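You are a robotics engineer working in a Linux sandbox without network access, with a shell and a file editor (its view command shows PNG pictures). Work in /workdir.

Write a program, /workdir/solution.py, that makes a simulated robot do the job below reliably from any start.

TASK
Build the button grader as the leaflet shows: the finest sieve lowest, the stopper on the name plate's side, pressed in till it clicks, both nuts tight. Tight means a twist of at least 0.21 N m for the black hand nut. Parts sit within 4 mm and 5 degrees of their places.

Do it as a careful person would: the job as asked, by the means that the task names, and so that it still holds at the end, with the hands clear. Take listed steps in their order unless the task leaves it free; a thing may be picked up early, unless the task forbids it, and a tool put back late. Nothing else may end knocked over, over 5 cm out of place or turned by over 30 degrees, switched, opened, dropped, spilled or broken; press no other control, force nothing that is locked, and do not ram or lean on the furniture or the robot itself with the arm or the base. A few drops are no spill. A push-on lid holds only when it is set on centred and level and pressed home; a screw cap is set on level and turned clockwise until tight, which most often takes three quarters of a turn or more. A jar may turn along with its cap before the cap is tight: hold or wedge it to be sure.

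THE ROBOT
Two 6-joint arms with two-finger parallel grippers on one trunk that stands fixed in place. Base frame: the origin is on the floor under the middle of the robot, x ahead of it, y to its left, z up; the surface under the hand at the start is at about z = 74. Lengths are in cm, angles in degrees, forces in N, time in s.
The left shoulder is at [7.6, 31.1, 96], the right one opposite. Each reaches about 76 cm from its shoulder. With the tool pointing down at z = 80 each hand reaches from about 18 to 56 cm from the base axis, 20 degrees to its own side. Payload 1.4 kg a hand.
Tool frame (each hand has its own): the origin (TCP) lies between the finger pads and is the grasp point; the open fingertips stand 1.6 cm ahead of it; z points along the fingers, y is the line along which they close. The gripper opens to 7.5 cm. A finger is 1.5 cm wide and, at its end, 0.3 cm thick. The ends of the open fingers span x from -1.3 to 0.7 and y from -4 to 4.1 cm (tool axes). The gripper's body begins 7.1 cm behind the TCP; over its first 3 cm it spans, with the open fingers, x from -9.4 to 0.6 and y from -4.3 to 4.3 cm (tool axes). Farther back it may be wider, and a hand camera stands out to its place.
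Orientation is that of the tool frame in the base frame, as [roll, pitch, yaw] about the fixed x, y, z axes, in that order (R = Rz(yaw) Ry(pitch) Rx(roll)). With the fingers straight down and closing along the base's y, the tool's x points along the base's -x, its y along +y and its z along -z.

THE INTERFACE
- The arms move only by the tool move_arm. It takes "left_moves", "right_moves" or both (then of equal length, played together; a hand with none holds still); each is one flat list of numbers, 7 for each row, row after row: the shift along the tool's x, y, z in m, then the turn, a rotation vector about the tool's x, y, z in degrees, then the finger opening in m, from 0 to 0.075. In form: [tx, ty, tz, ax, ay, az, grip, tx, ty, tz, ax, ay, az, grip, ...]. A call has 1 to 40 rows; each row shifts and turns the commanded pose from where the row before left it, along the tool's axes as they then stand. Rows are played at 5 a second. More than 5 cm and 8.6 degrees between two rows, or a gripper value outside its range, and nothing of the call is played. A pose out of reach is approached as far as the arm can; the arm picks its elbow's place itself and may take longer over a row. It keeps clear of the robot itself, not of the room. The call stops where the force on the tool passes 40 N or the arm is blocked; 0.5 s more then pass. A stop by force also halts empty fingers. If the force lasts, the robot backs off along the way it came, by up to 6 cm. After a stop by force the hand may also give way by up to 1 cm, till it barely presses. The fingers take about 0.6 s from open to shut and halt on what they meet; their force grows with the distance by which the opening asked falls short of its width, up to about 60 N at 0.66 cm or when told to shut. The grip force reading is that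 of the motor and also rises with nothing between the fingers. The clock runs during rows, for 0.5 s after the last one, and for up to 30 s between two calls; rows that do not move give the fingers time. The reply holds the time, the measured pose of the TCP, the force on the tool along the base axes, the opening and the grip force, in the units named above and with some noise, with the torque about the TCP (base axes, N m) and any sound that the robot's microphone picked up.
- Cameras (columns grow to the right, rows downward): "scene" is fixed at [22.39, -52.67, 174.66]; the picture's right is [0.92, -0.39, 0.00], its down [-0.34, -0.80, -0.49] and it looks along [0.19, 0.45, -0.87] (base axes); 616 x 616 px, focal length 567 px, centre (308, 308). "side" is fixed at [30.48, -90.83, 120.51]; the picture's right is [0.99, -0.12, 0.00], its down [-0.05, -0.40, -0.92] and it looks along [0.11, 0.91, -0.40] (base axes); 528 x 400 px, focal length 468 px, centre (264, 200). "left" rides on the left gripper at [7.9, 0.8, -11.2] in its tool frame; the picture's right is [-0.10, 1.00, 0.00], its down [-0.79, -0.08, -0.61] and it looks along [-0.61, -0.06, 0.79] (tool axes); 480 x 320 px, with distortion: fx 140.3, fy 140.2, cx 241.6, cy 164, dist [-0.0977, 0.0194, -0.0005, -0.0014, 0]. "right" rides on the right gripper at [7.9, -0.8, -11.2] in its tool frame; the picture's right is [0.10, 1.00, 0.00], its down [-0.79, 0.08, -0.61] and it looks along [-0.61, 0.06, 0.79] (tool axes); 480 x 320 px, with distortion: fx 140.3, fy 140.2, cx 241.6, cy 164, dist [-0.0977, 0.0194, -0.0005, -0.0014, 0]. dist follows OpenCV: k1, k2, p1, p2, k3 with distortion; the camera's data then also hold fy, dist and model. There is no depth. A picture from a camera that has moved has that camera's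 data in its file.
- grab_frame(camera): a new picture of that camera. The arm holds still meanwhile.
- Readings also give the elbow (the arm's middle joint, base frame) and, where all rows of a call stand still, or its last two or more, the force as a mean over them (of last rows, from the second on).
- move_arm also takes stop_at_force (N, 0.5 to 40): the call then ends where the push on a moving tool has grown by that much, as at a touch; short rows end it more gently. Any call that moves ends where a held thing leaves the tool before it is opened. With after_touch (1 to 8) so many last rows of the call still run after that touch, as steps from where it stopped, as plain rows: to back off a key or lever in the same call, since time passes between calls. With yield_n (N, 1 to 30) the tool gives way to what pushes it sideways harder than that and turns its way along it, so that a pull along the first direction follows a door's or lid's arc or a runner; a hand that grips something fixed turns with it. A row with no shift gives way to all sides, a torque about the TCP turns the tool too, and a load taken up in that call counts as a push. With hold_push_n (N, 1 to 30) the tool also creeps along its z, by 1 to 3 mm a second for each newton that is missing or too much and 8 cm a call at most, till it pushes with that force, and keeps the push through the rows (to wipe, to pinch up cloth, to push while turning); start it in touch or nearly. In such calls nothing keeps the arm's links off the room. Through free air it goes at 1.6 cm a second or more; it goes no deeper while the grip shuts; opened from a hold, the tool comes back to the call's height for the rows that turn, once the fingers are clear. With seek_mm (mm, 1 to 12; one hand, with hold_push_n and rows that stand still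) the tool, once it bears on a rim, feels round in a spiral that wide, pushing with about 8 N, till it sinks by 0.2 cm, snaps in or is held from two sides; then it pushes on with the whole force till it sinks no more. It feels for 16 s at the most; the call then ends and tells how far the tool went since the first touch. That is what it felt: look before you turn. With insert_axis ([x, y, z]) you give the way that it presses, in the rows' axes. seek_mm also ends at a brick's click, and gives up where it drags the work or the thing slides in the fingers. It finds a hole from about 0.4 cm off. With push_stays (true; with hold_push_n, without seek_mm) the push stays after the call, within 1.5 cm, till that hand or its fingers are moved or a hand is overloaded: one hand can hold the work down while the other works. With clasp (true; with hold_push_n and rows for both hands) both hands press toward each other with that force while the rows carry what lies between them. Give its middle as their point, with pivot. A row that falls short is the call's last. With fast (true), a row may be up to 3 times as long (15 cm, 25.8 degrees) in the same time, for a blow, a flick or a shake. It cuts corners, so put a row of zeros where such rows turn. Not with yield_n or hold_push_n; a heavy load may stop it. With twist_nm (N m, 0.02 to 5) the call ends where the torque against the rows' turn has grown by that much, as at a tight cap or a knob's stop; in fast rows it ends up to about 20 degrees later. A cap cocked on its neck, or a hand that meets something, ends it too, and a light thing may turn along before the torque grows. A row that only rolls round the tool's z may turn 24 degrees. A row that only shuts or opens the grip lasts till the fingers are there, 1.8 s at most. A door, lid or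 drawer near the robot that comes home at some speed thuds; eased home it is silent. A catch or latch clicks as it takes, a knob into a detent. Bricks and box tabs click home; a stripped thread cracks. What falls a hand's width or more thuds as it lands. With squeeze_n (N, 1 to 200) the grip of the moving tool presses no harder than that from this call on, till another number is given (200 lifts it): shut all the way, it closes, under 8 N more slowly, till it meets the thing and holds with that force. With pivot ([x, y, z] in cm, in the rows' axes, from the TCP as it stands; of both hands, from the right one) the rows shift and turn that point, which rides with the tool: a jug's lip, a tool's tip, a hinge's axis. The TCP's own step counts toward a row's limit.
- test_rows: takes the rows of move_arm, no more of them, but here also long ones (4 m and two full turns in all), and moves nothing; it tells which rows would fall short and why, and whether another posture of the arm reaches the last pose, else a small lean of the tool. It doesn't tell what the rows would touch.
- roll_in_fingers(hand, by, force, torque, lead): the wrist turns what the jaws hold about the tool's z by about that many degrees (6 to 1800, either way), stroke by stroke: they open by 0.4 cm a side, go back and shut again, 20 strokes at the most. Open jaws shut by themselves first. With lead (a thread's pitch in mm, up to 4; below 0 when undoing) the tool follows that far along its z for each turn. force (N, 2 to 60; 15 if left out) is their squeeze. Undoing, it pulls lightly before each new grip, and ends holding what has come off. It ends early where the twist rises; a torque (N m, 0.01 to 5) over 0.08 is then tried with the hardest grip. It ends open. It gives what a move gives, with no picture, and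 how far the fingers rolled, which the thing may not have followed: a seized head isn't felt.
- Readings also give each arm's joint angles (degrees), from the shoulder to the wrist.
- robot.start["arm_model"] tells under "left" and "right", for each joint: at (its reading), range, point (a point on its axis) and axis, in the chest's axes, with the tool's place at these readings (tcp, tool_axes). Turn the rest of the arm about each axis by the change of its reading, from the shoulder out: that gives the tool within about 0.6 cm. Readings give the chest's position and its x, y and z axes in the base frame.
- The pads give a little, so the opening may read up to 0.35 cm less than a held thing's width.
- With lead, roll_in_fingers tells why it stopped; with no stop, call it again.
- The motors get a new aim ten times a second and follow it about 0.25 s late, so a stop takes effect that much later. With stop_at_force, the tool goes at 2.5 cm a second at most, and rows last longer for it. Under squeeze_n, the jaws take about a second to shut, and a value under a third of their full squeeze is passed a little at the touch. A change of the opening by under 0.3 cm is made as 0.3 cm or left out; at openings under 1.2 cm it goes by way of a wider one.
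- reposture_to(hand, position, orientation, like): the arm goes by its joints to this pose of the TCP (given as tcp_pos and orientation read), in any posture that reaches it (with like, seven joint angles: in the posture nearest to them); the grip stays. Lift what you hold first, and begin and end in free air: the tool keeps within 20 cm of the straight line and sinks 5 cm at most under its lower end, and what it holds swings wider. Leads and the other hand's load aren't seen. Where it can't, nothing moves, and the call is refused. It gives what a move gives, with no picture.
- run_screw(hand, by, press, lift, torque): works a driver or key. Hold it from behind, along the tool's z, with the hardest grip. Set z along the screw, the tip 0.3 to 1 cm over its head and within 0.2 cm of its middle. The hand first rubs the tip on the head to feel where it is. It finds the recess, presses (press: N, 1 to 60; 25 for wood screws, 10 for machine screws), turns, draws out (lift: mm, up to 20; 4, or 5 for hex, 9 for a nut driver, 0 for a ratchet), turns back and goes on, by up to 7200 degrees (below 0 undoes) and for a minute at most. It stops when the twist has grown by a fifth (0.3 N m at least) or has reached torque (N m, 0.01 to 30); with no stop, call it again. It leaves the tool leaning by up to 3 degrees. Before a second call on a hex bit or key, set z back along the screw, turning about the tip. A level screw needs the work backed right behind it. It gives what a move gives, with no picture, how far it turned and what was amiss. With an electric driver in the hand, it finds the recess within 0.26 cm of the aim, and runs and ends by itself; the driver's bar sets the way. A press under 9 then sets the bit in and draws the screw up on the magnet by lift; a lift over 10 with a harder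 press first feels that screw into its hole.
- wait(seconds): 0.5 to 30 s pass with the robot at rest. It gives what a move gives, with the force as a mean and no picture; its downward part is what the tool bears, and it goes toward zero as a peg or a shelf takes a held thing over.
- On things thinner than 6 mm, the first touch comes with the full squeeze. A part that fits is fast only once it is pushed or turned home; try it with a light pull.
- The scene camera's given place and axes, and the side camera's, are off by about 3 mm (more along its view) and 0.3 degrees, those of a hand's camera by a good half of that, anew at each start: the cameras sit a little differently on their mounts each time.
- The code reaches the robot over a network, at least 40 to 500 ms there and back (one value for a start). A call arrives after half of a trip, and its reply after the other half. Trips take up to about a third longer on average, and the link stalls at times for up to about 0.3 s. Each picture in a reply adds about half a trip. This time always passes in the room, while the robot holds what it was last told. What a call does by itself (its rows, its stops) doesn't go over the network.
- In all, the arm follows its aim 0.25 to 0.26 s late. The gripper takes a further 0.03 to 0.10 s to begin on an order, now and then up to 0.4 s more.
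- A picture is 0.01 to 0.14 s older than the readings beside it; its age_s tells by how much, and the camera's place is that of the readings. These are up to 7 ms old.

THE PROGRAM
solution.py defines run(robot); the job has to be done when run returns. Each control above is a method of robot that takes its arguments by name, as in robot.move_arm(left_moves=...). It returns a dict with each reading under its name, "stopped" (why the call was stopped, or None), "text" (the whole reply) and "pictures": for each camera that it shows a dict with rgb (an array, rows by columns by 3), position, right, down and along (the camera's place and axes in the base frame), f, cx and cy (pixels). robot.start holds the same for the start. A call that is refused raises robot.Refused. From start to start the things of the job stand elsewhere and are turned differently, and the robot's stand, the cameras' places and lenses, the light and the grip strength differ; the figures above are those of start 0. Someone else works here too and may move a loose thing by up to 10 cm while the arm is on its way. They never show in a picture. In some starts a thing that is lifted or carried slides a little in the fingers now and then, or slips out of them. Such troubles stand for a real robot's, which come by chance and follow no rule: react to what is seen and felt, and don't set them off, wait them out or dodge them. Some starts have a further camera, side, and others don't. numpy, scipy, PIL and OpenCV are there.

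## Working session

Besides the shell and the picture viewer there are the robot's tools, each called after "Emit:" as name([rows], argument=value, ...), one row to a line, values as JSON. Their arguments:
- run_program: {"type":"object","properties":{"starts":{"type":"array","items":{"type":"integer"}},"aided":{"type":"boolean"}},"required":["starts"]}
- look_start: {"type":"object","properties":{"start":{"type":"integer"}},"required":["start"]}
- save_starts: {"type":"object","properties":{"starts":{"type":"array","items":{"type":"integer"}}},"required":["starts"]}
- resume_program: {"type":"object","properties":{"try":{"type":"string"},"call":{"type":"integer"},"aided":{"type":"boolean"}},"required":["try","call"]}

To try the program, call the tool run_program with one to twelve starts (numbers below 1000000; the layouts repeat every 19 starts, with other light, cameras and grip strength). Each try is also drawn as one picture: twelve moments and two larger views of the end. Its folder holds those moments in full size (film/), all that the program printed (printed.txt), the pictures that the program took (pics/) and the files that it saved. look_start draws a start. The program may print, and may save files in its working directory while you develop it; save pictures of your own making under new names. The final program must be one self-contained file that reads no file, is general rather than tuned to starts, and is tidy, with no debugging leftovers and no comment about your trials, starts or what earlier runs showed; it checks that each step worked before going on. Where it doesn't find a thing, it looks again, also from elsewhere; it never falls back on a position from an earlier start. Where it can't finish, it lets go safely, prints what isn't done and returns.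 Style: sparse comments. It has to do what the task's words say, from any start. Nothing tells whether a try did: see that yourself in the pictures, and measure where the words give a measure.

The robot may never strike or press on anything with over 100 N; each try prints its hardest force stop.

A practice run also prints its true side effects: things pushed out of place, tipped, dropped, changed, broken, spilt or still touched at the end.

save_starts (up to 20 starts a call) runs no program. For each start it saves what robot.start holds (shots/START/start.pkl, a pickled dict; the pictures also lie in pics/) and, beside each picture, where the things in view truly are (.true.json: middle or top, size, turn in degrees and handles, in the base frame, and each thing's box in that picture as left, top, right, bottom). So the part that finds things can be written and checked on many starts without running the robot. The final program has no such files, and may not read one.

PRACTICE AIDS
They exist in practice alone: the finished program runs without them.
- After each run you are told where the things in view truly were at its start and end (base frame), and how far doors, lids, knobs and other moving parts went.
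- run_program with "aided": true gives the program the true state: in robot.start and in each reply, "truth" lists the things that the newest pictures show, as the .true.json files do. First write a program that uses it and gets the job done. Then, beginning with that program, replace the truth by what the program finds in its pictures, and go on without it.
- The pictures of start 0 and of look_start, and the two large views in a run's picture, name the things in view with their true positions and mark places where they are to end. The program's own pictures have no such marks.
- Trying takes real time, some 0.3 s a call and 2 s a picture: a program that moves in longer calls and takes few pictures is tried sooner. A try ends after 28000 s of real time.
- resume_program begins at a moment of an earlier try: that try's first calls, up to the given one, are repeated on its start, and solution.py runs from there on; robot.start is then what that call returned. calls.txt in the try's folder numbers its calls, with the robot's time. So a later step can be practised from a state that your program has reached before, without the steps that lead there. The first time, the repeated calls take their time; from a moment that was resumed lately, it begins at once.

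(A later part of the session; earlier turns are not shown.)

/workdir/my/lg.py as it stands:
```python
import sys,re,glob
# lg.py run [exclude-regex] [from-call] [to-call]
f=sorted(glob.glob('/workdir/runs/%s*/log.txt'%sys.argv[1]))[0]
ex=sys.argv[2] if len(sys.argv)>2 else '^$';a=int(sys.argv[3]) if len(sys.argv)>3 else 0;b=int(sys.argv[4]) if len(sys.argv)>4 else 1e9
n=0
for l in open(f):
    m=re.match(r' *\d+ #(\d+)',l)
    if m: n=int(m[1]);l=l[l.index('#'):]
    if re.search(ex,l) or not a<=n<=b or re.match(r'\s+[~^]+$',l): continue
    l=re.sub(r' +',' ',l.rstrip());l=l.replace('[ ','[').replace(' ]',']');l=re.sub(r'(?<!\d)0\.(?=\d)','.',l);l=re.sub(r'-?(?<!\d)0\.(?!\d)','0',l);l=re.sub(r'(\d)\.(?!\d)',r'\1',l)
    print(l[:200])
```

View /workdir/runs/045_start44/film.png

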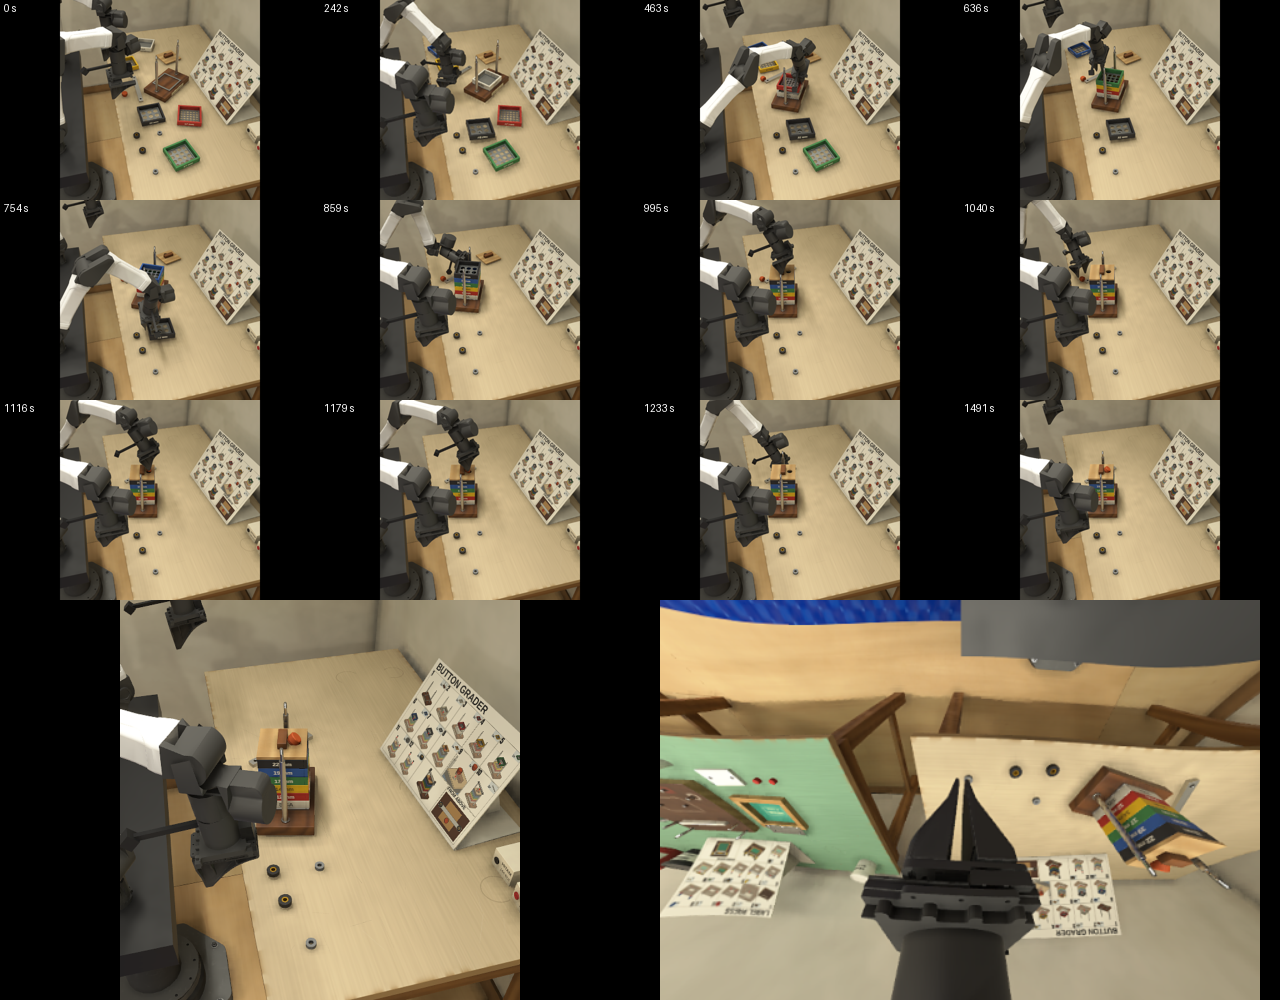

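```bash
cd /workdir && grep -n "== stopper" runs/045_start44/log.txt | head -3; python3 my/lg.py 045_start44 'stops so far|reach|STATE|^  File|^    [a-z]' 520 760 | cut -c1-190
```

```text
291:1007 #486 == stopper
298:1013 #491 == stopper
364:1204 #623 == stopper
#521 sight stopper [26 13] rel [-.18 -3 20.1 .33 .92 1.53] TRUE [10 20.38 .09] -59.0 0 hand [.04 .21 .12 -.57 -1.32 -.24]
#523 sight stopper [21 11] rel [-.16 -2.94 19.51 1.16 .65 1.52] TRUE [10 20.38 .09] -59.0 0 hand [.05 .21 .13 -.4 -1.33 -.24]
#523 wiggle
#525 sight stopper [21 11] rel [-.25 -3.09 19.55 -.04 -.13 -.13] TRUE [10 20.38 .09] -59.0 0 hand [.05 .21 .14 -.18 -1.33 -.24]
#529 sight stopper [35 17] rel [-.24 -2.9 20.1 .52 .49 .71] TRUE [10 20.38 .09] -59.0 0 hand [.05 .21 .14 -.04 -1 -.24]
#536 sight stopper [37 19] rel [-.21 -3.08 20.18 .34 .11 .37] TRUE [10 20.38 .09] -59.0 0 hand [.05 .22 .13 -.3 -.97 -.24]
#538 sight stopper [22 11] rel [-.28 -3.16 19.87 .44 .55 1.09] TRUE [10 20.38 .09] -59.0 0 hand [.05 .22 .13 -.39 -.7 -.24]
#538 wiggle
#540 sight stopper [19 10] rel [-.16 -3.16 19.48 -.32 .27 .31] TRUE [10 20.38 .09] -59.0 0 hand [.05 .22 .15 -.25 -.76 -.24]
#545 sight stopper [35 18] rel [-.17 -3.18 20.14 -.24 .56 1.46] TRUE [10 20.38 .09] -59.0 0 hand [.05 .22 .12 -.33 -.7 -.24]
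#547 sight stopper [24 10] rel [-.18 -3.27 19.94 -.32 .5 1.19] TRUE [10 20.38 .09] -59.0 0 hand [.06 .21 .14 -.38 -.6 -.24]
#547 wiggle
#549 sight stopper [19 9] rel [-.14 -3.11 19.48 -.09 -.17 .07] TRUE [10 20.38 .09] -59.0 0 hand [.06 .21 .15 -.3 -.65 -.24]
#555 sight stopper [32 15] rel [-.15 -2.77 20.09 .98 .4 -.44] TRUE [10 20.38 .09] -59.0 0 hand [.06 .21 .13 -.29 -.32 -.24]
#557 sight stopper [18 11] rel [-.17 -2.92 19.49 1.34 .07 -.77] TRUE [10 20.38 .09] -59.0 0 hand [.06 .21 .14 -.18 -.37 -.24]
#557 wiggle
#559 sight stopper [18 10] rel [-.15 -3.03 19.5 -.01 .26 .17] TRUE [10 20.38 .09] -59.0 0 hand [.06 .22 .16 .04 -.44 -.24]
#567 sight stopper [34 18] rel [.02 -3.31 20.11 -.57 -.44 .75] TRUE [10 20.38 .09] -59.0 0 hand [.06 .21 .12 -.06 -.57 -.24]
#571 sight stopper [37 19] rel [-.16 -3.5 20.18 -1.1 -.16 .02] TRUE [10 20.38 .09] -59.0 0 hand [.06 .21 .11 -.17 -.54 -.24]
#573 sight stopper [26 11] rel [-.2 -3.58 20.01 -1.38 -.22 .14] TRUE [10 20.38 .09] -59.0 0 hand [.07 .21 .11 -.46 -.64 -.24]
#573 wiggle
#575 sight stopper [26 12] rel [-.27 -3.76 20.01 -1.55 .25 .13] TRUE [10 20.38 .09] -59.0 0 hand [.06 .22 .1 -.64 -.58 -.24]
#583 sight stopper [27 17] rel [-.22 -2.55 19.78 1.55 .07 -.53] TRUE [10 20.38 .09] -59.0 0 hand [.06 .22 .12 -.76 -.59 -.24]
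#590 sight stopper [28 14] rel [-.09 -2.52 19.78 1.41 -.1 .73] TRUE [10 20.38 .09] -59.0 0 hand [.06 .21 .12 -.89 -.75 -.24]
#597 sight stopper [32 13] rel [-.14 -2.6 20.18 1.21 .3 1] TRUE [10 20.38 .09] -59.0 0 hand [.06 .21 .12 -.85 -.59 -.24]
#604 sight stopper [29 15] rel [-.09 -2.61 19.79 1.19 .24 1.64] TRUE [10 20.38 .09] -59.0 0 hand [.06 .21 .12 -.9 -.69 -.24]
#606 sight stopper [20 9] rel [-.18 -2.82 19.94 .83 .51 1.71] TRUE [10 20.38 .09] -59.0 0 hand [.06 .21 .12 -.81 -.67 -.24]
#606 wiggle
#608 sight stopper [18 9] rel [-.12 -2.86 19.47 .11 .09 .28] TRUE [10 20.38 .09] -59.0 0 hand [.06 .21 .12 -.65 -.56 -.24]
#609 TROUBLE the stopper would not go in
#609 recover
#610 set_down [47.1 17 67.5]
#614 sight stopper [35 23] rel [16.15 2.73 2.8 1.33 -.38 -8.17] TRUE [10 20.38 .09] -59.0 0 hand [.06 .22 .11 -1.08 -.87 -.24]
#617 let_go
#620 sight stopper [46 30] rel [15.91 1.78 .03 .12 -.01 -8.64] TRUE [10 20.38 .09] -59.0 0
#623 == stopper
#623 pick stopper [47.3 16.8 67.5] left 6.3 30
#625 sight stopper [40 27] rel [15.93 1.69 .03 .11 0 -8.64] TRUE [10 20.38 .09] -59.0 0
#627 sight stopper [48 30] rel [15.9 1.69 .03 .11 0 -8.64] TRUE [10 20.38 .09] -59.0 0
#633 width 2.69
#634 sight stopper [33 14] rel [15.92 1.57 .04 .12 0 -8.64] TRUE [10 20.38 .09] -59.0 0
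#636 sight stopper [32 19] rel [15.94 1.76 3.75 -.5 .13 -8.64] TRUE [10 20.38 .09] -59.0 0 hand [0 -.13 .22 -1.15 .21 -.04]
#636 enter
#639 sight stopper [37 17] rel [.07 -2.56 21.29 -1.62 .22 .13] TRUE [10 20.38 .09] -59.0 0 hand [-.01 -.11 .3 -1.64 .38 -.04]
#646 sight stopper [20 10] rel [-.17 -2.79 19.63 .34 .21 2.06] TRUE [10 20.38 .09] -59.0 0 hand [-.01 -.1 .33 -1.88 .23 -.04]
#652 sight stopper [20 9] rel [-.13 -2.8 19.88 -.09 .15 2.58] TRUE [10 20.38 .09] -59.0 0 hand [-.01 -.1 .34 -2.16 .17 -.04]
#658 sight stopper [20 12] rel [-.1 -2.88 19.98 -.46 -.09 1.95] TRUE [10 20.38 .09] -59.0 0 hand [-.02 -.1 .34 -2.18 .08 -.04]
#660 sight stopper [22 12] rel [-.15 -3.06 20.03 -1.16 .13 1.42] TRUE [10 20.38 .09] -59.0 0 hand [-.02 -.1 .33 -2.42 .39 -.04]
#662 sight stopper [20 11] rel [-.17 -3.09 19.5 -.35 -.44 1.45] TRUE [10 20.38 .09] -59.0 0 hand [-.02 -.1 .34 -2.22 .1 -.04]
#662 wiggle
#664 sight stopper [20 11] rel [-.18 -3.39 19.23 -.32 -.21 -.05] TRUE [10 20.38 .09] -59.0 0 hand [-.02 -.1 .33 -2.2 -.05 -.03]
#664 entered
#666 sight stopper [20 10] rel [-.13 -3.21 19.22 -.42 -.05 .17] TRUE [10 20.38 .09] -59.0 0 hand [.02 .1 .37 -2.39 -.01 -.04]
#677 STOPPED stopped in row 3 (left hand): the arm was blocked; the commanded pose is now the measured one
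#677 TEXT stopped in row 3 (left hand): the arm was blocked; the commanded pose is now the measured one
#677 TROUBLE a move was stopped: stopped in row 3 (left hand): the arm was blocked; the commanded pose is now the measured one
#677 recover
#677 let_go
#683 == stopper
#685 sight stopper [45 19] rel [-.11 -3.62 19.18 -.37 -.06 .05] TRUE [10 20.38 .09] -59.0 0
#699 STOPPED stopped in row 1 (right hand): the arm was blocked (hand on something outside); the commanded pose is now the measured one
#699 TEXT stopped in row 1 (right hand): the arm was blocked (hand on something outside); the commanded pose is now the measured one
#699 TROUBLE a move was stopped: stopped in row 1 (right hand): the arm was blocked (hand on something outside); the commanded pose is now the measured one
#699 recover
#704 == stopper
#706 sight stopper [37 23] rel [-.02 -3.58 19.14 -.81 .21 .05] TRUE [10 20.38 .09] -59.0 0
#721 STOPPED stopped in row 3 (right hand): the arm was blocked (hand on something outside); the commanded pose is now the measured one
#721 TEXT stopped in row 3 (right hand): the arm was blocked (hand on something outside); the commanded pose is now the measured one
#721 TROUBLE a move was stopped: stopped in row 3 (right hand): the arm was blocked (hand on something outside); the commanded pose is now the measured one
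#721 recover
#726 == stopper
#728 sight stopper [32 21] rel [0 -3.53 19.08 -.44 .34 .05] TRUE [10 20.38 .09] -59.0 0
#745 STOPPED stopped in row 3 (left hand): the arm was blocked (hand on something outside); the commanded pose is now the measured one
#745 TEXT stopped in row 3 (left hand): the arm was blocked (hand on something outside); the commanded pose is now the measured one
#745 TROUBLE a move was stopped: stopped in row 3 (left hand): the arm was blocked (hand on something outside); the commanded pose is now the measured one
#745 Traceback (most recent call last):
<run_path>.Trouble: a move was stopped: stopped in row 3 (left hand): the arm was blocked (hand on something outside); the commanded pose is now the measured one

#745 recover
```

```bash
cd /workdir && python3 my/lg.py 045_start44 'stops so far|reach|STATE|^  File|^    [a-z]' 455 521 | cut -c1-190; ls runs/045_start44/o0[4-7]*.jpg | tr '\n' ' ' | sed 's/runs\/045_start44\///g'; cat my/show.py
```

```text
#456 sight lid [211 172] rel [43.67 5.21 3.95 .21 -.56 70.01] TRUE [37.25 -1.26 -.25] 137.0 0 hand [.08 0 -.05 -.16 -.27 .1]
#456 nest
#460 sight lid [336 269] rel [.34 .23 20.03 .62 -.39 .53] TRUE [37.25 -1.26 -.25] 137.0 0 hand [.08 0 -.05 -.2 -.26 .15]
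#468 sight lid [338 266] rel [.61 -.56 19.54 -2.62 -3.11 .29] TRUE [37.25 -1.26 -.25] 137.0 0 hand [.07 0 -.06 -.15 -.23 .14]
#471 sight lid [339 279] rel [.6 -.55 19.93 -2.92 -2.82 .48] TRUE [37.25 -1.26 -.25] 137.0 0 hand [.07 0 -.07 -.09 -.25 .14]
#475 sight lid [337 274] rel [.1 -.23 18.34 -.52 .07 .51] TRUE [37.25 -1.26 -.25] 137.0 0 hand [.07 -.01 -.06 -.28 -.25 .09]
#475 stack true [50.1 4.2 62] [.1 0] [-11.1 -22.3] [22.5 21] [-34.7 -22.7] [37 30.8] [-28.6 -1.3] est [.17 .01] [.17 -.13] [.21 -.14] [.29 -.25] [.25 -.26] [.21 -.29]
#482 sight lid [332 283] rel [-.13 -.03 18.35 -.41 .09 .16] TRUE [37.25 -1.26 -.25] 137.0 0 hand [.07 -.02 -.06 -.45 -.17 .03]
#482 stack true [50.1 4.2 62] [.1 0] [-11.1 -22.3] [22.5 21] [-34.7 -22.7] [37 30.8] [-28.6 -1.3] est [.14 .02] [.16 -.1] [.07 -.09] [.03 -.09] [-.03 -.06] [-.13 -.01]
#482 nested
#482 let_go
#486 sight lid [395 335] rel [-.14 -.02 18.32 -.17 0 .2] TRUE [37.25 -1.26 -.25] 137.0 0
#486 == stopper
#486 pick stopper [36.3 23.1 171.5] left 4.7 30
#488 sight stopper [43 5] rel [19.39 13.96 .1 .15 -.09 -4.54] TRUE [10 20.38 .09] -59.0 0
#488 TROUBLE the stopper is not where it was
#488 recover
#491 == stopper
#494 free_fit stopper 1.2 [37 21.3 71.8] z 74.3 lean 7
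#494 search ['stopper']
#496 free_fit stopper 1.2 [37 21.2 71.7] z 74.3 lean 6
#496 search ['stopper']
#498 free_fit stopper 1.2 [37 21.2 71.9] z 74.3 lean 6
#498 search []
#498 pick stopper [37 21.2 71.9] left 6.8 30
#501 sight stopper [70 50] rel [17.75 12.77 .37 2.96 -3.66 -44.04] TRUE [10 20.38 .09] -59.0 0
#504 sight stopper [71 45] rel [17.72 12.77 .37 2.55 -2.86 -44.04] TRUE [10 20.38 .09] -59.0 0
#509 width 2.77
#510 sight stopper [35 22] rel [17.91 12.9 .56 1.37 -3.91 -44.08] TRUE [10 20.38 .09] -59.0 0
#512 sight stopper [34 18] rel [17.95 12.68 4.68 .92 -3.97 -44.12] TRUE [10 20.38 .09] -59.0 0 hand [.06 .24 .29 -.63 -1.51 -.24]
#512 enter
#516 sight stopper [41 21] rel [.09 -2.73 20.62 .48 .01 .41] TRUE [10 20.38 .09] -59.0 0 hand [.04 .2 .11 -.6 -1.51 -.24]
#521 sight stopper [26 13] rel [-.18 -3 20.1 .33 .92 1.53] TRUE [10 20.38 .09] -59.0 0 hand [.04 .21 .12 -.57 -1.32 -.24]
o0405_left.jpg o0405_scene.jpg o0408_left.jpg o0408_scene.jpg o0411_left.jpg o0411_scene.jpg o0414_left.jpg o0414_scene.jpg o0419_left.jpg o0419_scene.jpg o0421_left.jpg o0425_left.jpg o0431_left.jpg o0433_left.jpg o0436_left.jpg o0436_scene.jpg o0442_left.jpg o0444_left.jpg o0447_left.jpg o0454_left.jpg o0456_left.jpg o0460_left.jpg o0460_scene.jpg o0468_left.jpg o0468_scene.jpg o0471_left.jpg o0471_scene.jpg o0475_left.jpg o0475_scene.jpg o0482_left.jpg o0482_scene.jpg o0486_left.jpg o0486_scene.jpg o0488_left.jpg o0490_left.jpg o0494_left.jpg o0494_right.jpg o0494_scene.jpg o0496_left.jpg o0498_left.jpg o0501_left.jpg o0501_scene.jpg o0504_left.jpg o0504_scene.jpg o0510_left.jpg o0512_left.jpg o0516_left.jpg o0516_scene.jpg o0521_left.jpg o0523_left.jpg o0525_left.jpg o0529_left.jpg o0529_scene.jpg o0536_left.jpg o0536_scene.jpg o0538_left.jpg o0540_left.jpg o0545_left.jpg o0545_scene.jpg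 o0547_left.jpg o0549_left.jpg o0555_left.jpg o0555_scene.jpg o0557_left.jpg o0559_left.jpg o0567_left.jpg o0567_scene.jpg o0571_left.jpg o0571_scene.jpg o0573_left.jpg o0575_left.jpg o0583_left.jpg o0583_scene.jpg o0590_left.jpg o0590_scene.jpg o0597_left.jpg o0597_scene.jpg o0604_left.jpg o0604_scene.jpg o0606_left.jpg o0608_left.jpg o0614_left.jpg o0614_scene.jpg o0620_left.jpg o0622_left.jpg o0625_left.jpg o0627_left.jpg o0634_left.jpg o0636_left.jpg o0639_left.jpg o0639_scene.jpg o0646_left.jpg o0652_left.jpg o0658_left.jpg o0660_left.jpg o0662_left.jpg o0664_left.jpg o0666_left.jpg o0680_left.jpg o0685_right.jpg o0701_right.jpg o0706_right.jpg o0723_right.jpg o0728_left.jpg o0747_left.jpg import sys,cv2,numpy as np
# usage: show.py out scale cols files...
out,k,cols=sys.argv[1],float(sys.argv[2]),int(sys.argv[3])
ims=[]
for f in sys.argv[4:]:
    box=None
    if ':' in f: f,b=f.split(':');box=list(map(int,b.split(',')))
    im=cv2.imread(f)
    if box: im=im[box[1]:box[3],box[0]:box[2]]
    im=cv2.resize(im,None,fx=k,fy=k,interpolation=cv2.INTER_CUBIC if k>=1 else cv2.INTER_AREA)
    cv2.putText(im,f.split('/')[-1][:-4],(4,16),0,.55,(0,255,255),1);ims.append(im)
H=max(i.shape[0] for i in ims);W=max(i.shape[1] for i in ims)
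rows=(len(ims)+cols-1)//cols
c=np.zeros((H*rows,W*cols,3),np.uint8)
for n,i in enumerate(ims): c[n//cols*H:n//cols*H+i.shape[0],n%cols*W:n%cols*W+i.shape[1]]=i
cv2.imwrite(out,c)
```

```bash
cd /workdir/runs/045_start44 && b=330,200,630,480; python3 ../../my/show.py /tmp/s.png 1.35 4 o0486_left.jpg:$b o0510_left.jpg:$b o0516_left.jpg:$b o0521_left.jpg:$b o0523_left.jpg:$b o0525_left.jpg:$b o0549_left.jpg:$b o0608_left.jpg:$b o0662_left.jpg:$b o0664_left.jpg:$b o0680_left.jpg:$b o0685_right.jpg:$b
```

```text
(no output)
```

View /tmp/s.png

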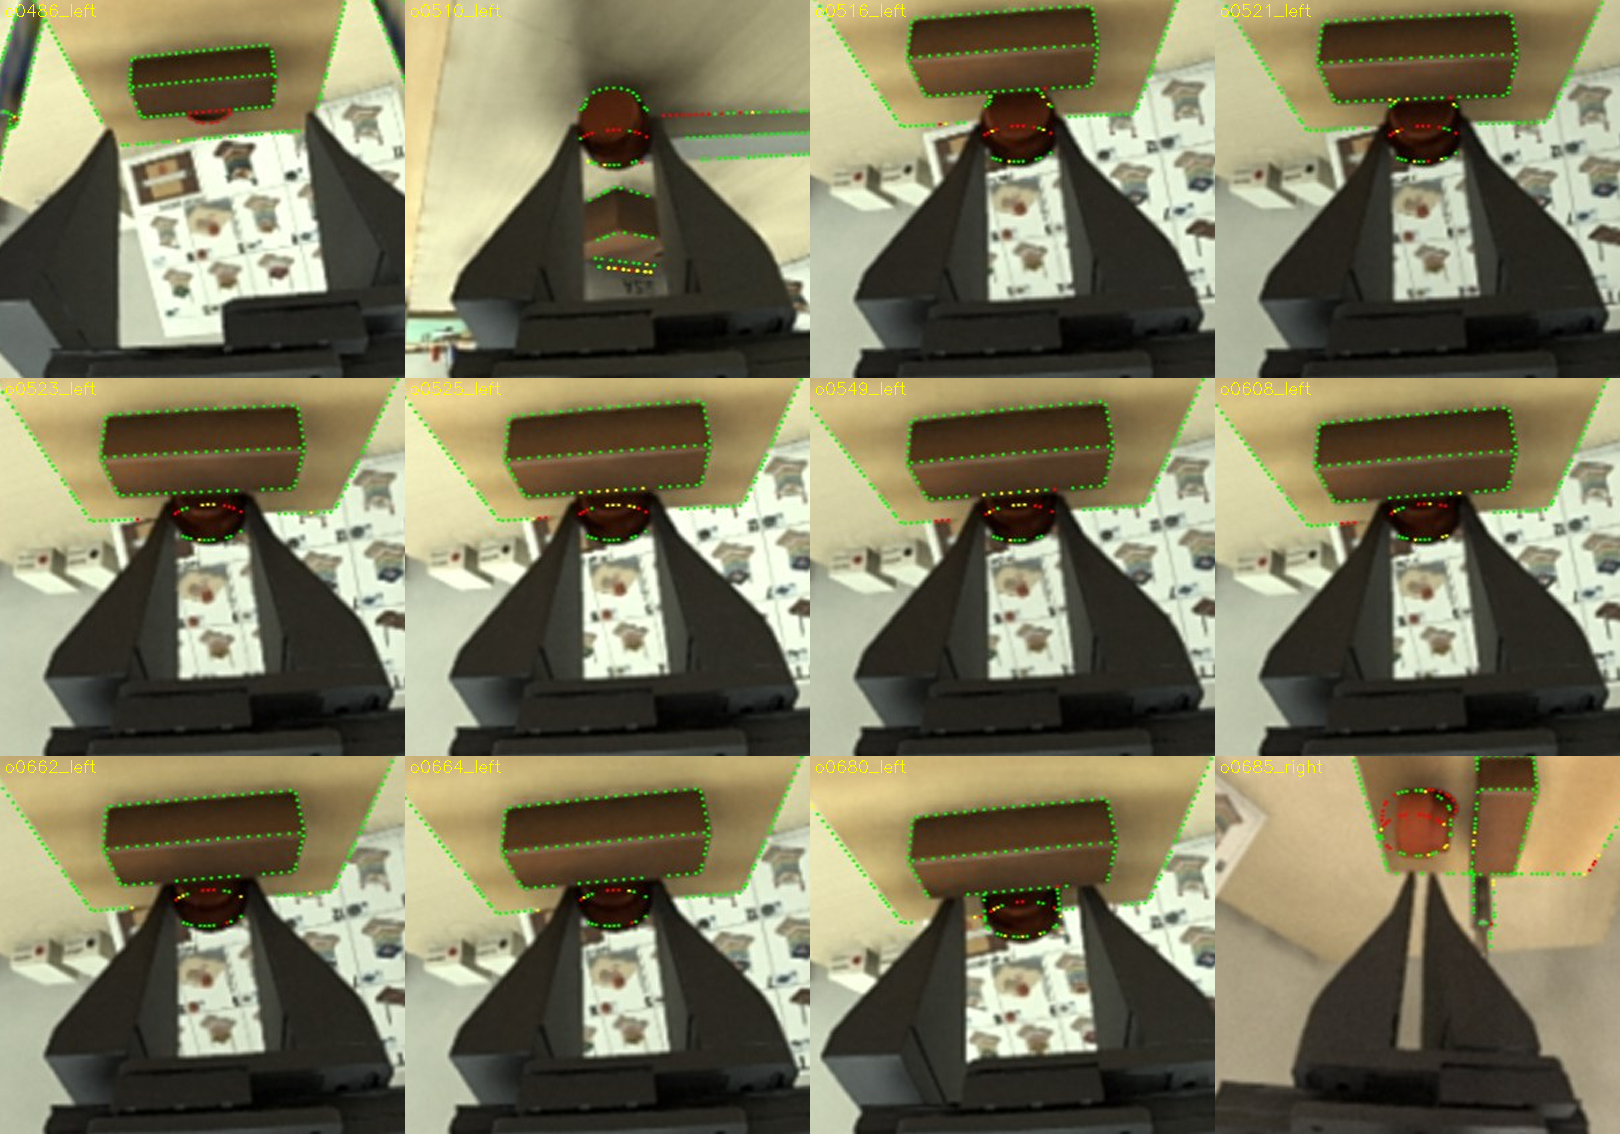

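```bash
cd /workdir && python3 my/lg.py 045_start44 'stops so far|reach|STATE|^  File|^    [a-z]|sight|stack true|width|let_go|nest' 0 456 | cut -c1-190; ls runs/045_start44/film
```

```text
#1 search ['blue', 'bar', 'stopper', 'nut', 'buffer']
#30 search []
#30 == white
#30 pick white [56.6 53.9 66.2] left 3.2 (30, 1, 0)
#59 == red
#59 detour red inf
#59 pulls [[-1.0, -7.0, -4.0], [1.0, -8.0, .0], [-1.0, 2.0, -3.0], [1.0, -8.0, .0]] [60.14 10.31 39.7] [43 .39 83.14] [39.7 1.76]
#59 set_aside black
#59 detour black .0
#59 pick black [46.6 -10.1 2.1] right .0 (5, -1, 0)
#70 set_down [48.1 -21.1 89.6]
#83 pulls [[-1.0, -2.0, -3.0], [1.0, -7.0, -4.0], [1.0, -8.0, .0], [1.0, -4.0, .0]] [60.08 10.27 39.64] [43.64 .37 79.18] [39.94 2.25]
#83 set_aside bar
#83 detour bar 8.7
#83 pick bar [43.9 11.9 90.3] left 1.4 (15, -2)
#94 set_down [46.3 23.9 -144.7]
#103 pulls [[-1.0, -2.0, -3.0], [1.0, -7.0, -4.0], [1.0, -8.0, .0], [1.0, -4.0, .0]] [60.08 10.26 39.64] [43.64 .37 79.19] [39.94 2.24]
#103 set_aside stopper
#103 detour stopper .0
#103 pick stopper [36.5 8.4 0] left .0 5
#113 set_down [36.5 23.3 171.6]
#121 pulls [[-1.0, -2.0, -3.0], [1.0, -7.0, -4.0], [1.0, -8.0, .0], [1.0, -4.0, .0]] [60.09 10.28 39.64] [43.65 .38 79.19] [39.95 2.24]
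#146 pulled True wanted [57.7 7.26 43.34] got [57.9 7.6 44.3]
#146 pulls [[-1.0, -3.0, -2.0], [1.0, -8.0, .0], [1.0, -8.0, .0]] [57.88 7.56 44.27] [43.74 2.12 79.23] [37.87 2.47]
#169 pulled True wanted [54.7 5.26 41.65] got [54.8 5.5 41.8]
#169 pulls [[1.0, -8.0, .0], [1.0, -8.0, .0]] [54.82 5.46 41.82] [43.87 2.33 79.48] [33.25 2.57]
#192 pulled True wanted [48.83 3.66 58.68] got [49.8 4.7 62.1]
#192 pulls [[1.0, -8.0, .0], [-1.0, -2.0, -3.0]] [49.75 4.65 62.12] [43.63 -.07 79.22] [12.5 2.31]
#192 set_aside bar
#192 detour bar 14.6
#192 pick bar [46.4 23.7 -145] left .5 (20, 0)
#202 set_down [46.4 63.9 -6]
#203 STOPPED stopped in row 9 (left hand): the held thing left the tool; the commanded pose is now the measured one
#203 TEXT stopped in row 9 (left hand): the held thing left the tool; the commanded pose is now the measured one
#203 TROUBLE a move was stopped: stopped in row 9 (left hand): the held thing left the tool; the commanded pose is now the measured one
#203 recover
#209 == red
#212 search []
#212 pick red [64.3 -15.6 70.8] right 3.1 (30, -1, 0)
#240 == yellow
#240 pick yellow [41.7 34.5 7.7] left 3.1 (5, 1, 0)
#264 wiggle
#281 == green
#281 pick green [53.6 -36.7 13.2] right 1.8 (25, 1, 0)
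#311 == blue
#311 detour blue 9.4
#311 pick blue [39.8 51.9 23.3] left 9.4 (45, -1, -3)
#339 == black
#339 pick black [48.5 -21 89] right 2.3 (25, 1, -1.5)
#342 TROUBLE the black is not where it was
#342 recover
#345 == black
#348 free_fit black 1.8 [48.2 -21.3 87.5] z 74.8 lean 7
#348 search []
#348 pick black [48.2 -21.3 87.5] right 2.8 (25, 1, -1.5)
#395 == lid
#395 pulls [[1.0, -7.0, -4.0], [1.0, -3.0, -2.0]] [49.71 4.67 62.07] [42.69 -2.45 84.34] [12.61 2.34]
#419 pulled True wanted [44.8 -.18 75.74] got [45.2 .9 76.2]
#419 pulls [] [45.18 .95 76.2] [45.18 .95 76.2] [3.62 3.62]
#419 detour lid 8.0
#419 pick lid [68.3 37.1 -161.3] left 5.2 (40, 180, -1.5)
#433 set_down [50.9 44.5 146.3]
#442 pick lid [51 44.6 146.5] left 2.6 (25, -90)
00_0s.png
01_242s.png
02_463s.png
03_636s.png
04_754s.png
05_859s.png
06_995s.png
07_1040s.png
08_1116s.png
09_1179s.png
10_1233s.png
11_1491s.png
```

```bash
cd /workdir/runs/045_start43 && ls o07[5-9]*; python3 ../../my/lg.py 045_start43 'stops so far|reach|STATE|^  File|^    [a-z]|sight [bn]|width|let_go|nest|turn' 400 800 | grep -i "stack\|==\|sight lid\|sight stop" | cut -c1-250 | tail -32; grep "stack true" log.txt | tail -6 | cut -c1-330; python3 ../../my/show.py /tmp/s.png 1.6 1 o0788_left.jpg
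```

```text
o0751_left.jpg
o0761_left.jpg
o0770_left.jpg
o0783_left.jpg
o0783_scene.jpg
o0789_left.jpg
o0789_scene.jpg
#402 sight stopper [31 29] rel [3.29 11.15 .06 -.02 .08 -88.29] TRUE [3.44 11.11 .09] -28.0 0
#404 sight stopper [32 26] rel [3.13 11.23 4.61 -.41 .71 -88.26] TRUE [3.24 11.23 4.69] -28.0 1 hand [-.3 -.33 .34 -.98 .22 -.09]
#407 sight stopper [38 34] rel [27.81 3.39 2.7 0 -.62 -83.76] TRUE [27.85 3.37 2.79] -24.0 0 hand [-.3 -.32 .34 -.87 .19 -.09]
#412 sight stopper [42 39] rel [27.77 3.42 .03 .03 -.04 -83.57] TRUE [27.85 3.37 .09] -23.0 0
#416 sight stopper [43 40] rel [27.79 3.43 .03 .01 -.04 -33.57] TRUE [27.85 3.37 .09] -23.0 0
#418 sight stopper [42 37] rel [27.81 3.45 .03 .01 -.05 -33.57] TRUE [27.85 3.37 .09] -23.0 0
#423 sight stopper [33 23] rel [27.78 3.56 .04 .02 -.05 -33.56] TRUE [27.71 3.4 .09] -23.0 0
#425 sight stopper [33 24] rel [27.56 3.17 3.36 -1.08 -.27 -33.6] TRUE [27.56 3.07 3.39] -23.0 1 hand [-.04 -.12 .07 -.38 -.48 -.17]
#428 sight stopper [33 27] rel [.03 -2.84 21.08 .32 -.16 -.4] TRUE [.05 -2.91 21.19] 10.0 0 hand [-.04 -.16 .07 -.15 -.62 -.17]
#434 sight stopper [34 22] rel [.08 -2.84 20.18 -1.46 -.61 .41] TRUE [.14 -2.86 20.29] 11.0 1 hand [-.04 -.17 .07 -.48 -.84 -.17]
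#436 sight stopper [35 22] rel [.04 -2.85 20.17 -1.57 -.55 .12] TRUE [.14 -2.86 20.19] 11.0 1 hand [-.05 -.18 .06 -.58 -.87 -.17]
#437 sight stopper [35 21] rel [.04 -2.85 20.17 -1.82 -.64 .14] TRUE [.14 -2.86 20.19] 11.0 1 hand [-.05 -.19 .06 -.82 -.96 -.17]
#438 sight stopper [35 23] rel [.05 -2.85 20.17 -1.93 -.77 .15] TRUE [.14 -2.86 20.19] 11.0 1 hand [-.05 -.19 .06 -.93 -1.09 -.17]
#440 sight stopper [33 29] rel [.03 -3.04 19.12 -2.96 -.79 .22] TRUE [.11 -3 19.19] 11.0 3 hand [-.05 -.22 .11 -.44 -1.15 -.17]
#442 sight stopper [32 28] rel [.03 -3 19.02 .28 -.41 -.03] TRUE [.11 -3 18.99] 10.0 1 hand [-.05 -.22 .13 -.12 -1.09 -.16]
#452 stack true [43 7.6 -122] [0 0] [0 .1] [.1 .1] [.2 0] [.3 -.1] [15.2 19.5] [.2 .1] est [-.01 .04] [-.02 .06] [.06 .06] [.13 .03] [.16 -.05] [.12 -.02] [.07 .13]
#452 stack true [43 7.6 -122] [0 0] [0 .1] [.1 .1] [.2 0] [.3 -.1] [15.2 19.5] [.2 .1] est [-.01 .04] [-.02 .06] [.06 .06] [.13 .03] [.16 -.05] [.12 -.02] [.07 .13]
#456 sight stopper [57 51] rel [.08 -2.9 18.85 .24 -.03 -.17] TRUE [.19 -2.95 18.89] 10.0 0
#456 == bar
#488 == buffer
#521 == buffer
#529 == buffer
#580 == nut
#663 == nut
#783 == end
#786 stack true [43 7.6 -122] [0 0] [.1 .1] [.1 0] [.2 -.1] [.2 -.2] [9.2 0] [.2 -.3] est [.04 -.03] [.01 .03] [.09 .02] [.15 -.02] [.19 -.1] [.14 -.07] [.11 0]
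#789 stack true [43 7.6 -122] [0 0] [.1 .1] [.1 0] [.2 -.1] [.2 -.2] [9.2 0] [.2 -.3] est [.03 .03] [-.04 .04] [.09 .04] [.13 0] [.19 -.1] [.13 -.16] [.09 -.14]
 802 #384   stack true [  43.     7.6 -122. ] [0. 0.] [0.  0.1] [0.1 0.1] [ 0.1 -0. ] [ 0.3 -0.1] [15.2 19.5] est [-0.01  0.05] [-0.02  0.08] [0.05 0.05] [0.11 0.01] [ 0.16 -0.03] [ 0.13 -0.03]
 802 #384   stack true [  43.     7.6 -122. ] [0. 0.] [0.  0.1] [0.1 0.1] [ 0.1 -0. ] [ 0.3 -0.1] [15.2 19.5] est [-0.01  0.05] [-0.02  0.08] [0.05 0.05] [0.11 0.01] [ 0.16 -0.03] [ 0.13 -0.03]
 921 #452   stack true [  43.     7.6 -122. ] [0. 0.] [0.  0.1] [0.1 0.1] [0.2 0. ] [ 0.3 -0.1] [15.2 19.5] [0.2 0.1] est [-0.01  0.04] [-0.02  0.06] [0.06 0.06] [0.13 0.03] [ 0.16 -0.05] [ 0.12 -0.02] [0.07 0.13]
 921 #452   stack true [  43.     7.6 -122. ] [0. 0.] [0.  0.1] [0.1 0.1] [0.2 0. ] [ 0.3 -0.1] [15.2 19.5] [0.2 0.1] est [-0.01  0.04] [-0.02  0.06] [0.06 0.06] [0.13 0.03] [ 0.16 -0.05] [ 0.12 -0.02] [0.07 0.13]
1537 #786   stack true [  43.     7.6 -122. ] [0. 0.] [0.1 0.1] [ 0.1 -0. ] [ 0.2 -0.1] [ 0.2 -0.2] [ 9.2 -0. ] [ 0.2 -0.3] est [ 0.04 -0.03] [0.01 0.03] [0.09 0.02] [ 0.15 -0.02] [ 0.19 -0.1 ] [ 0.14 -0.07] [0.11 0.  ]
1541 #789   stack true [  43.     7.6 -122. ] [0. 0.] [0.1 0.1] [ 0.1 -0. ] [ 0.2 -0.1] [ 0.2 -0.2] [ 9.2 -0. ] [ 0.2 -0.3] est [0.03 0.03] [-0.04  0.04] [0.09 0.04] [0.13 0.  ] [ 0.19 -0.1 ] [ 0.13 -0.16] [ 0.09 -0.14][ WARN:0@0.008] global loadsave.cpp:275 findDecoder imread_('o0788_left.jpg'): can't open/read file: check file path/integrity
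Traceback (most recent call last):
  File "/workdir/runs/045_start43/../../my/show.py", line 10, in <module>
    im=cv2.resize(im,None,fx=k,fy=k,interpolation=cv2.INTER_CUBIC if k>=1 else cv2.INTER_AREA)
cv2.error: OpenCV(4.12.0) /io/opencv/modules/imgproc/src/resize.cpp:4208: error: (-215:Assertion failed) !ssize.empty() in function 'resize'
```

View /tmp/s.png

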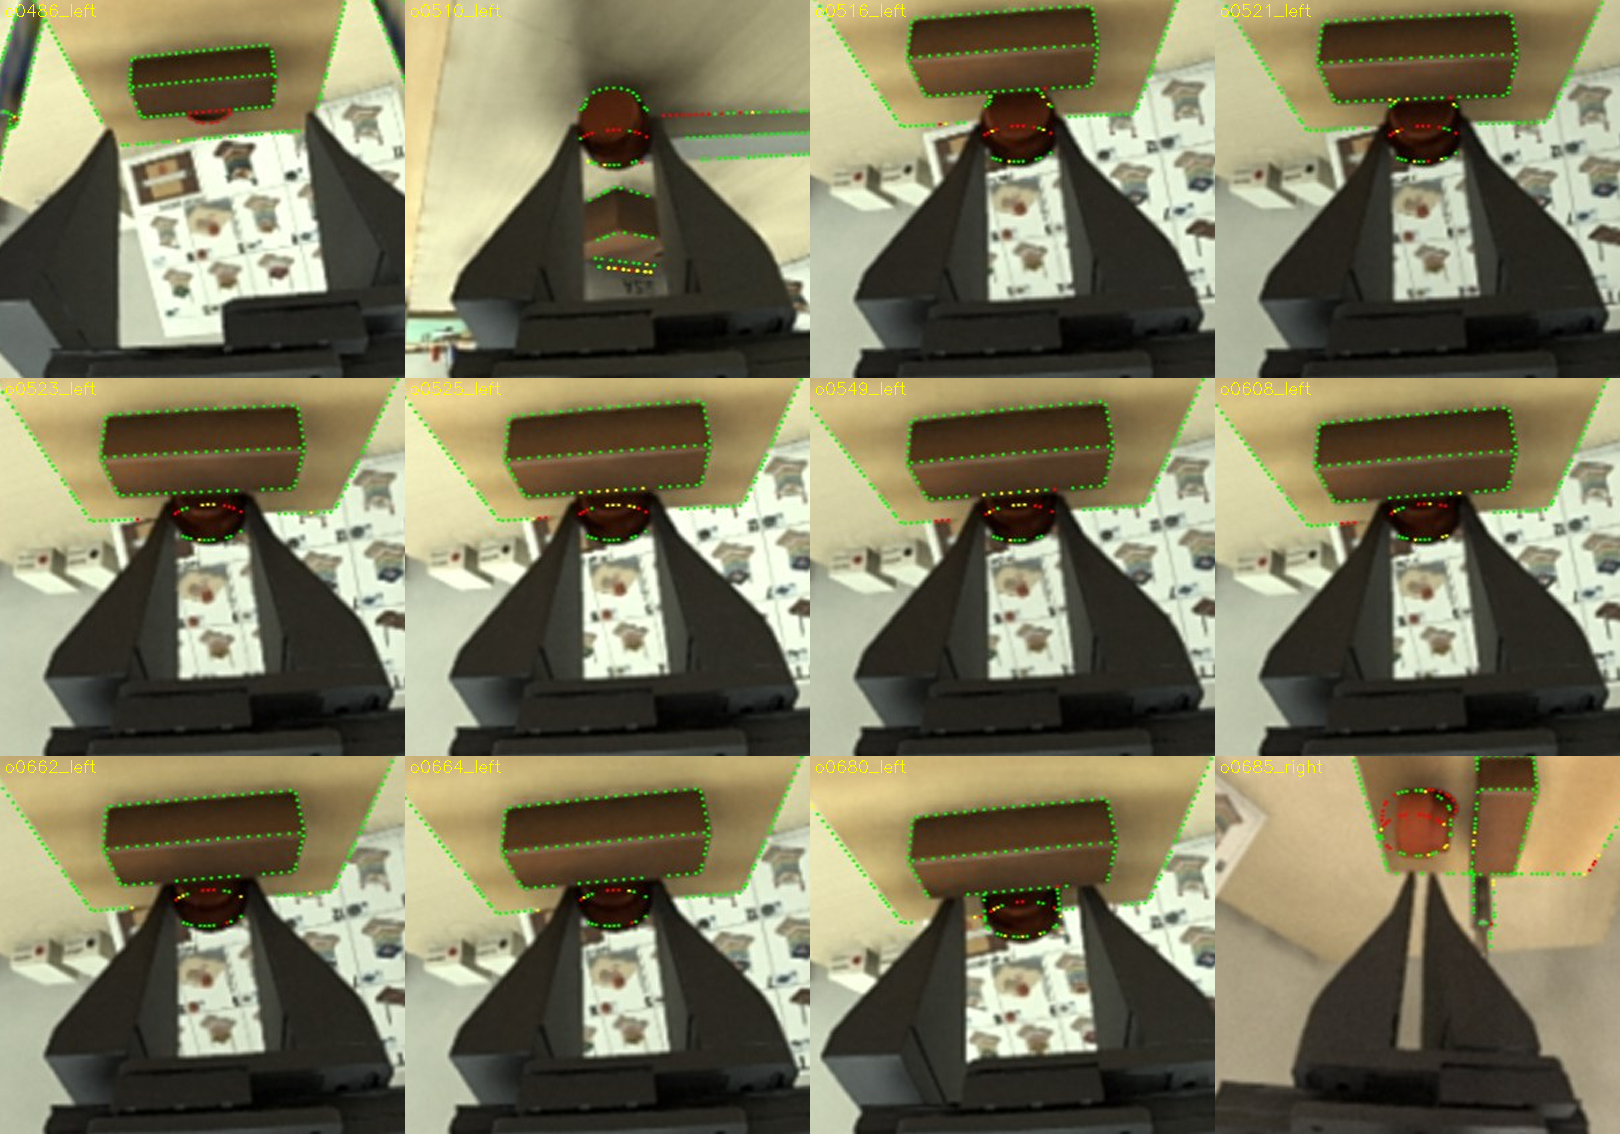

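```bash
cd /workdir/runs/045_start43 && python3 ../../my/show.py /tmp/s.png 1.5 1 o0789_left.jpg
```

```text
(no output)
```

View /tmp/s.png

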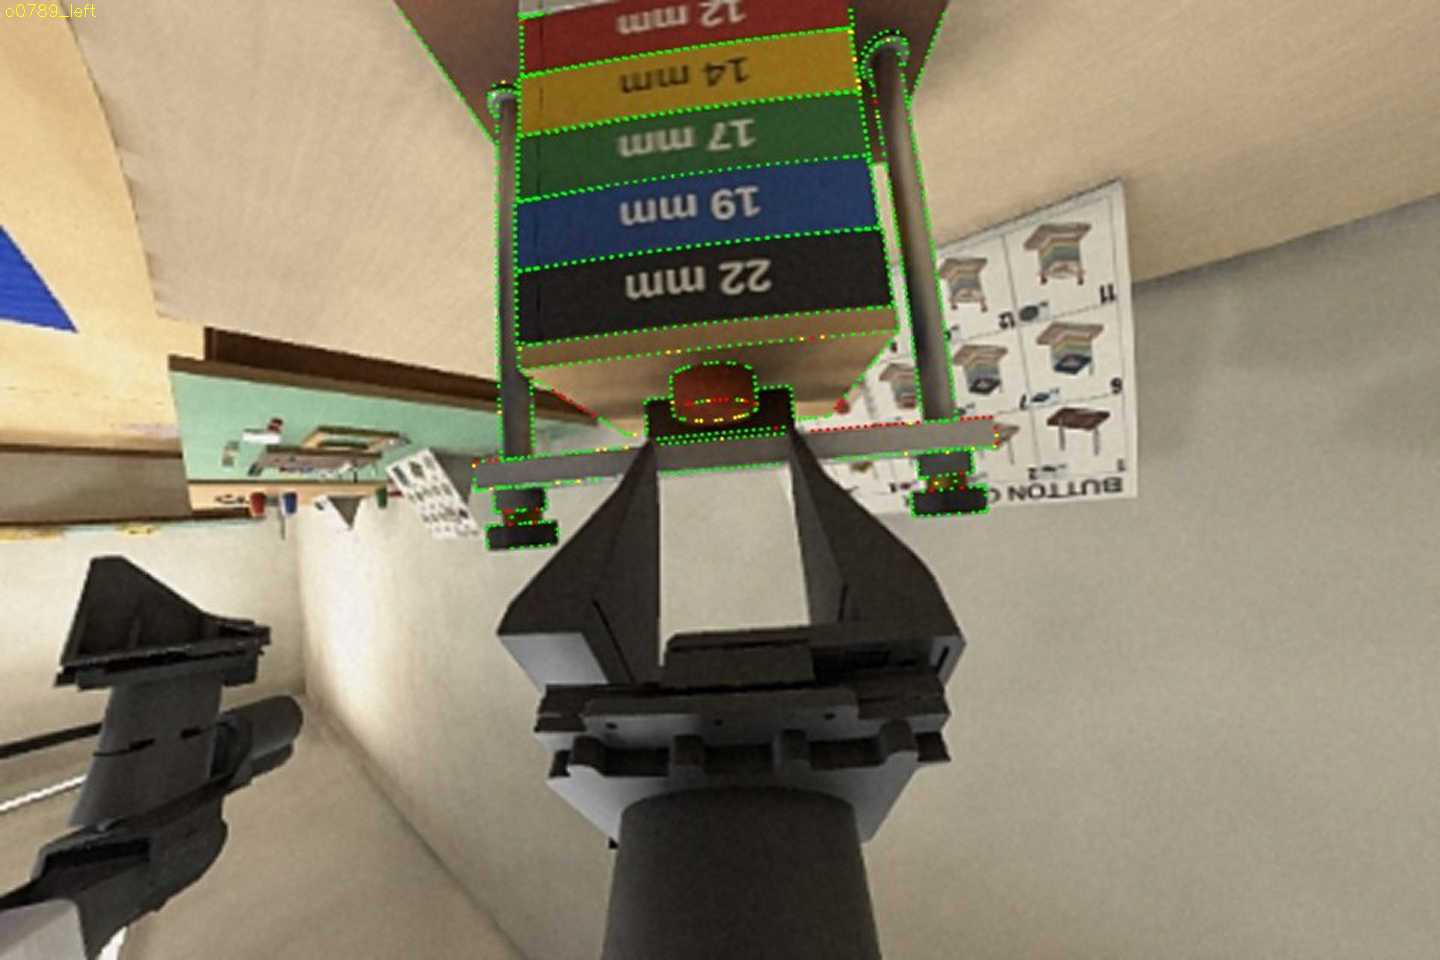

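```bash
cd /workdir && ls runs | sed 's/_.*//' | sort | uniq -c | tail -16 | tr '\n' ' '; echo; for f in runs/0{3[0-9],41,45}_*/log.txt; do grep -q "DROP" $f && continue; awk -v f=$f '/ pick /{p=$0} / (nest|enter|set_down)/{w=$3} / pick /{w="lift"} /TROUBLE.*(left the tool|slipped)/{split(p,a," "); print f, a[4], w, substr($0,index($0,"TROUBLE")+8,60)}' $f; done; cat my/r6.py; grep -h "  truth" runs/04[34]_*/log.txt | cut -c1-200 | grep -v "truth *$" | head -30
```

```text
     12 030       1 031      12 032       4 033      12 034       1 035       1 036       1 037       1 038       1 039       1 040      12 041       1 042       1 043      12 044      12 045 
runs/030_start4/log.txt red nest a move was stopped: stopped in row 5 (right hand): the held 
runs/030_start4/log.txt green nest a move was stopped: stopped in row 4 (right hand): the held 
runs/032_start1/log.txt lid nest a move was stopped: stopped in row 27 (left hand): the held 
runs/032_start12/log.txt lid lift a move was stopped: stopped in row 6 (left hand): the held t
runs/032_start6/log.txt lid lift a move was stopped: stopped in row 6 (left hand): the held t
runs/032_start7/log.txt yellow nest a move was stopped: stopped in row 13 (left hand): the held 
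runs/045_start43/log.txt white nest a move was stopped: stopped in row 9 (left hand): the held t
runs/045_start44/log.txt bar set_down a move was stopped: stopped in row 9 (left hand): the held t
runs/045_start47/log.txt bar lift a move was stopped: stopped in row 6 (left hand): the held t
runs/045_start48/log.txt lid nest a move was stopped: stopped in row 6 (left hand): the held t
# practice only: lets parts fall on their way, to try the recovery
_carry=Builder.carry;DROPPED=set()
def carry(s,arm,G,height):
    th=arm.held;k=len(s.built);rng=np.random.default_rng(int(abs(s.robot.start['right_tcp_pos'][0])*1000)+k)
    if k in DROPPED or rng.random()>dict(lid=0.8,bar=0.5,stopper=0.4,buffer=0.25,nut=0.25).get(th.kind,0.3): return _carry(s,arm,G,height)
    DROPPED.add(k)
    places=Planner(s.world,arm).path(coordinates(raised(G,height)@inv(th.T)),arm.width,load_points(th.kind,th.T))
    route=arm.route(places,0.7);n=rng.integers(1,len(route)+1)
    s.play(arm,route[:n]);say('DROP',th.kind,'row',n,'of',len(route),xy(th.W),'z %.1f'%th.W[2,3]);s.grip(arm,min(arm.width+1.2,7.5));s.grip(arm,0)
    s.robot.grab_frame(camera='scene')
    say('  LIES',*['%s %s/%s;'%(np.round(t['centre'],1).tolist(),t['yaw'],t.get('tilt')) for t in (s.robot.truth or []) if NAME.get(t['name'],t['name'].split()[0])==th.kind and 'box' not in t['name']])
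    raise Trouble('dropped')
Builder.carry=carry
```

```bash
cd /workdir && export OMP_NUM_THREADS=1 OPENBLAS_NUM_THREADS=1 && ls runs/045_start44 | grep -v "^o0\|pkl" ; head -c 600 runs/045_start44/printed.txt; ls runs/045_start44/pics | head; ls shots | tr '\n' ' '
```

```text
calls.txt
film
film.png
log.txt
pics
printed.txt
solution.py
Setback: a move was stopped: stopped in row 9 (left hand): the held thing left the tool; the commanded pose is now the measured one
Setback: the black is not where it was
Setback: the stopper is not where it was
Setback: the stopper would not go in
Setback: a move was stopped: stopped in row 3 (left hand): the arm was blocked; the commanded pose is now the measured one
Setback: a move was stopped: stopped in row 1 (right hand): the arm was blocked (hand on something outside); the commanded pose is now the measured one
Setback: a move was stopped: stopped in row 3 (right hand): the arm was bloc000_left.json
000_left.png
000_right.json
000_right.png
000_scene.json
000_scene.png
000_side.json
000_side.png
001_scene.json
001_scene.png
0 1 10 11 12 13 14 15 16 17 18 2 3 4 5 6 7 8 9 
```

Emit:
save_starts(starts=[38,39,40,41,42,43,44,45,46,47,48,49])

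```text
shots/38: start.pkl, pics/000_scene.true.json, pics/000_right.true.json, pics/000_left.true.json, pics/000_side.true.json
shots/39: start.pkl, pics/000_scene.true.json, pics/000_right.true.json, pics/000_left.true.json, pics/000_side.true.json
shots/40: start.pkl, pics/000_scene.true.json, pics/000_right.true.json, pics/000_left.true.json, pics/000_side.true.json
shots/41: start.pkl, pics/000_scene.true.json, pics/000_right.true.json, pics/000_left.true.json, pics/000_side.true.json
shots/42: start.pkl, pics/000_scene.true.json, pics/000_right.true.json, pics/000_left.true.json, pics/000_side.true.json
shots/43: start.pkl, pics/000_scene.true.json, pics/000_right.true.json, pics/000_left.true.json, pics/000_side.true.json
shots/44: start.pkl, pics/000_scene.true.json, pics/000_right.true.json, pics/000_left.true.json, pics/000_side.true.json
shots/45: start.pkl, pics/000_scene.true.json, pics/000_right.true.json, pics/000_left.true.json, pics/000_side.true.json
shots/46: start.pkl, pics/000_scene.true.json, pics/000_right.true.json, pics/000_left.true.json, pics/000_side.true.json
shots/47: start.pkl, pics/000_scene.true.json, pics/000_right.true.json, pics/000_left.true.json, pics/000_side.true.json
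shots/48: start.pkl, pics/000_scene.true.json, pics/000_right.true.json, pics/000_left.true.json, pics/000_side.true.json
shots/49: start.pkl, pics/000_scene.true.json, pics/000_right.true.json, pics/000_left.true.json, pics/000_side.true.json
```

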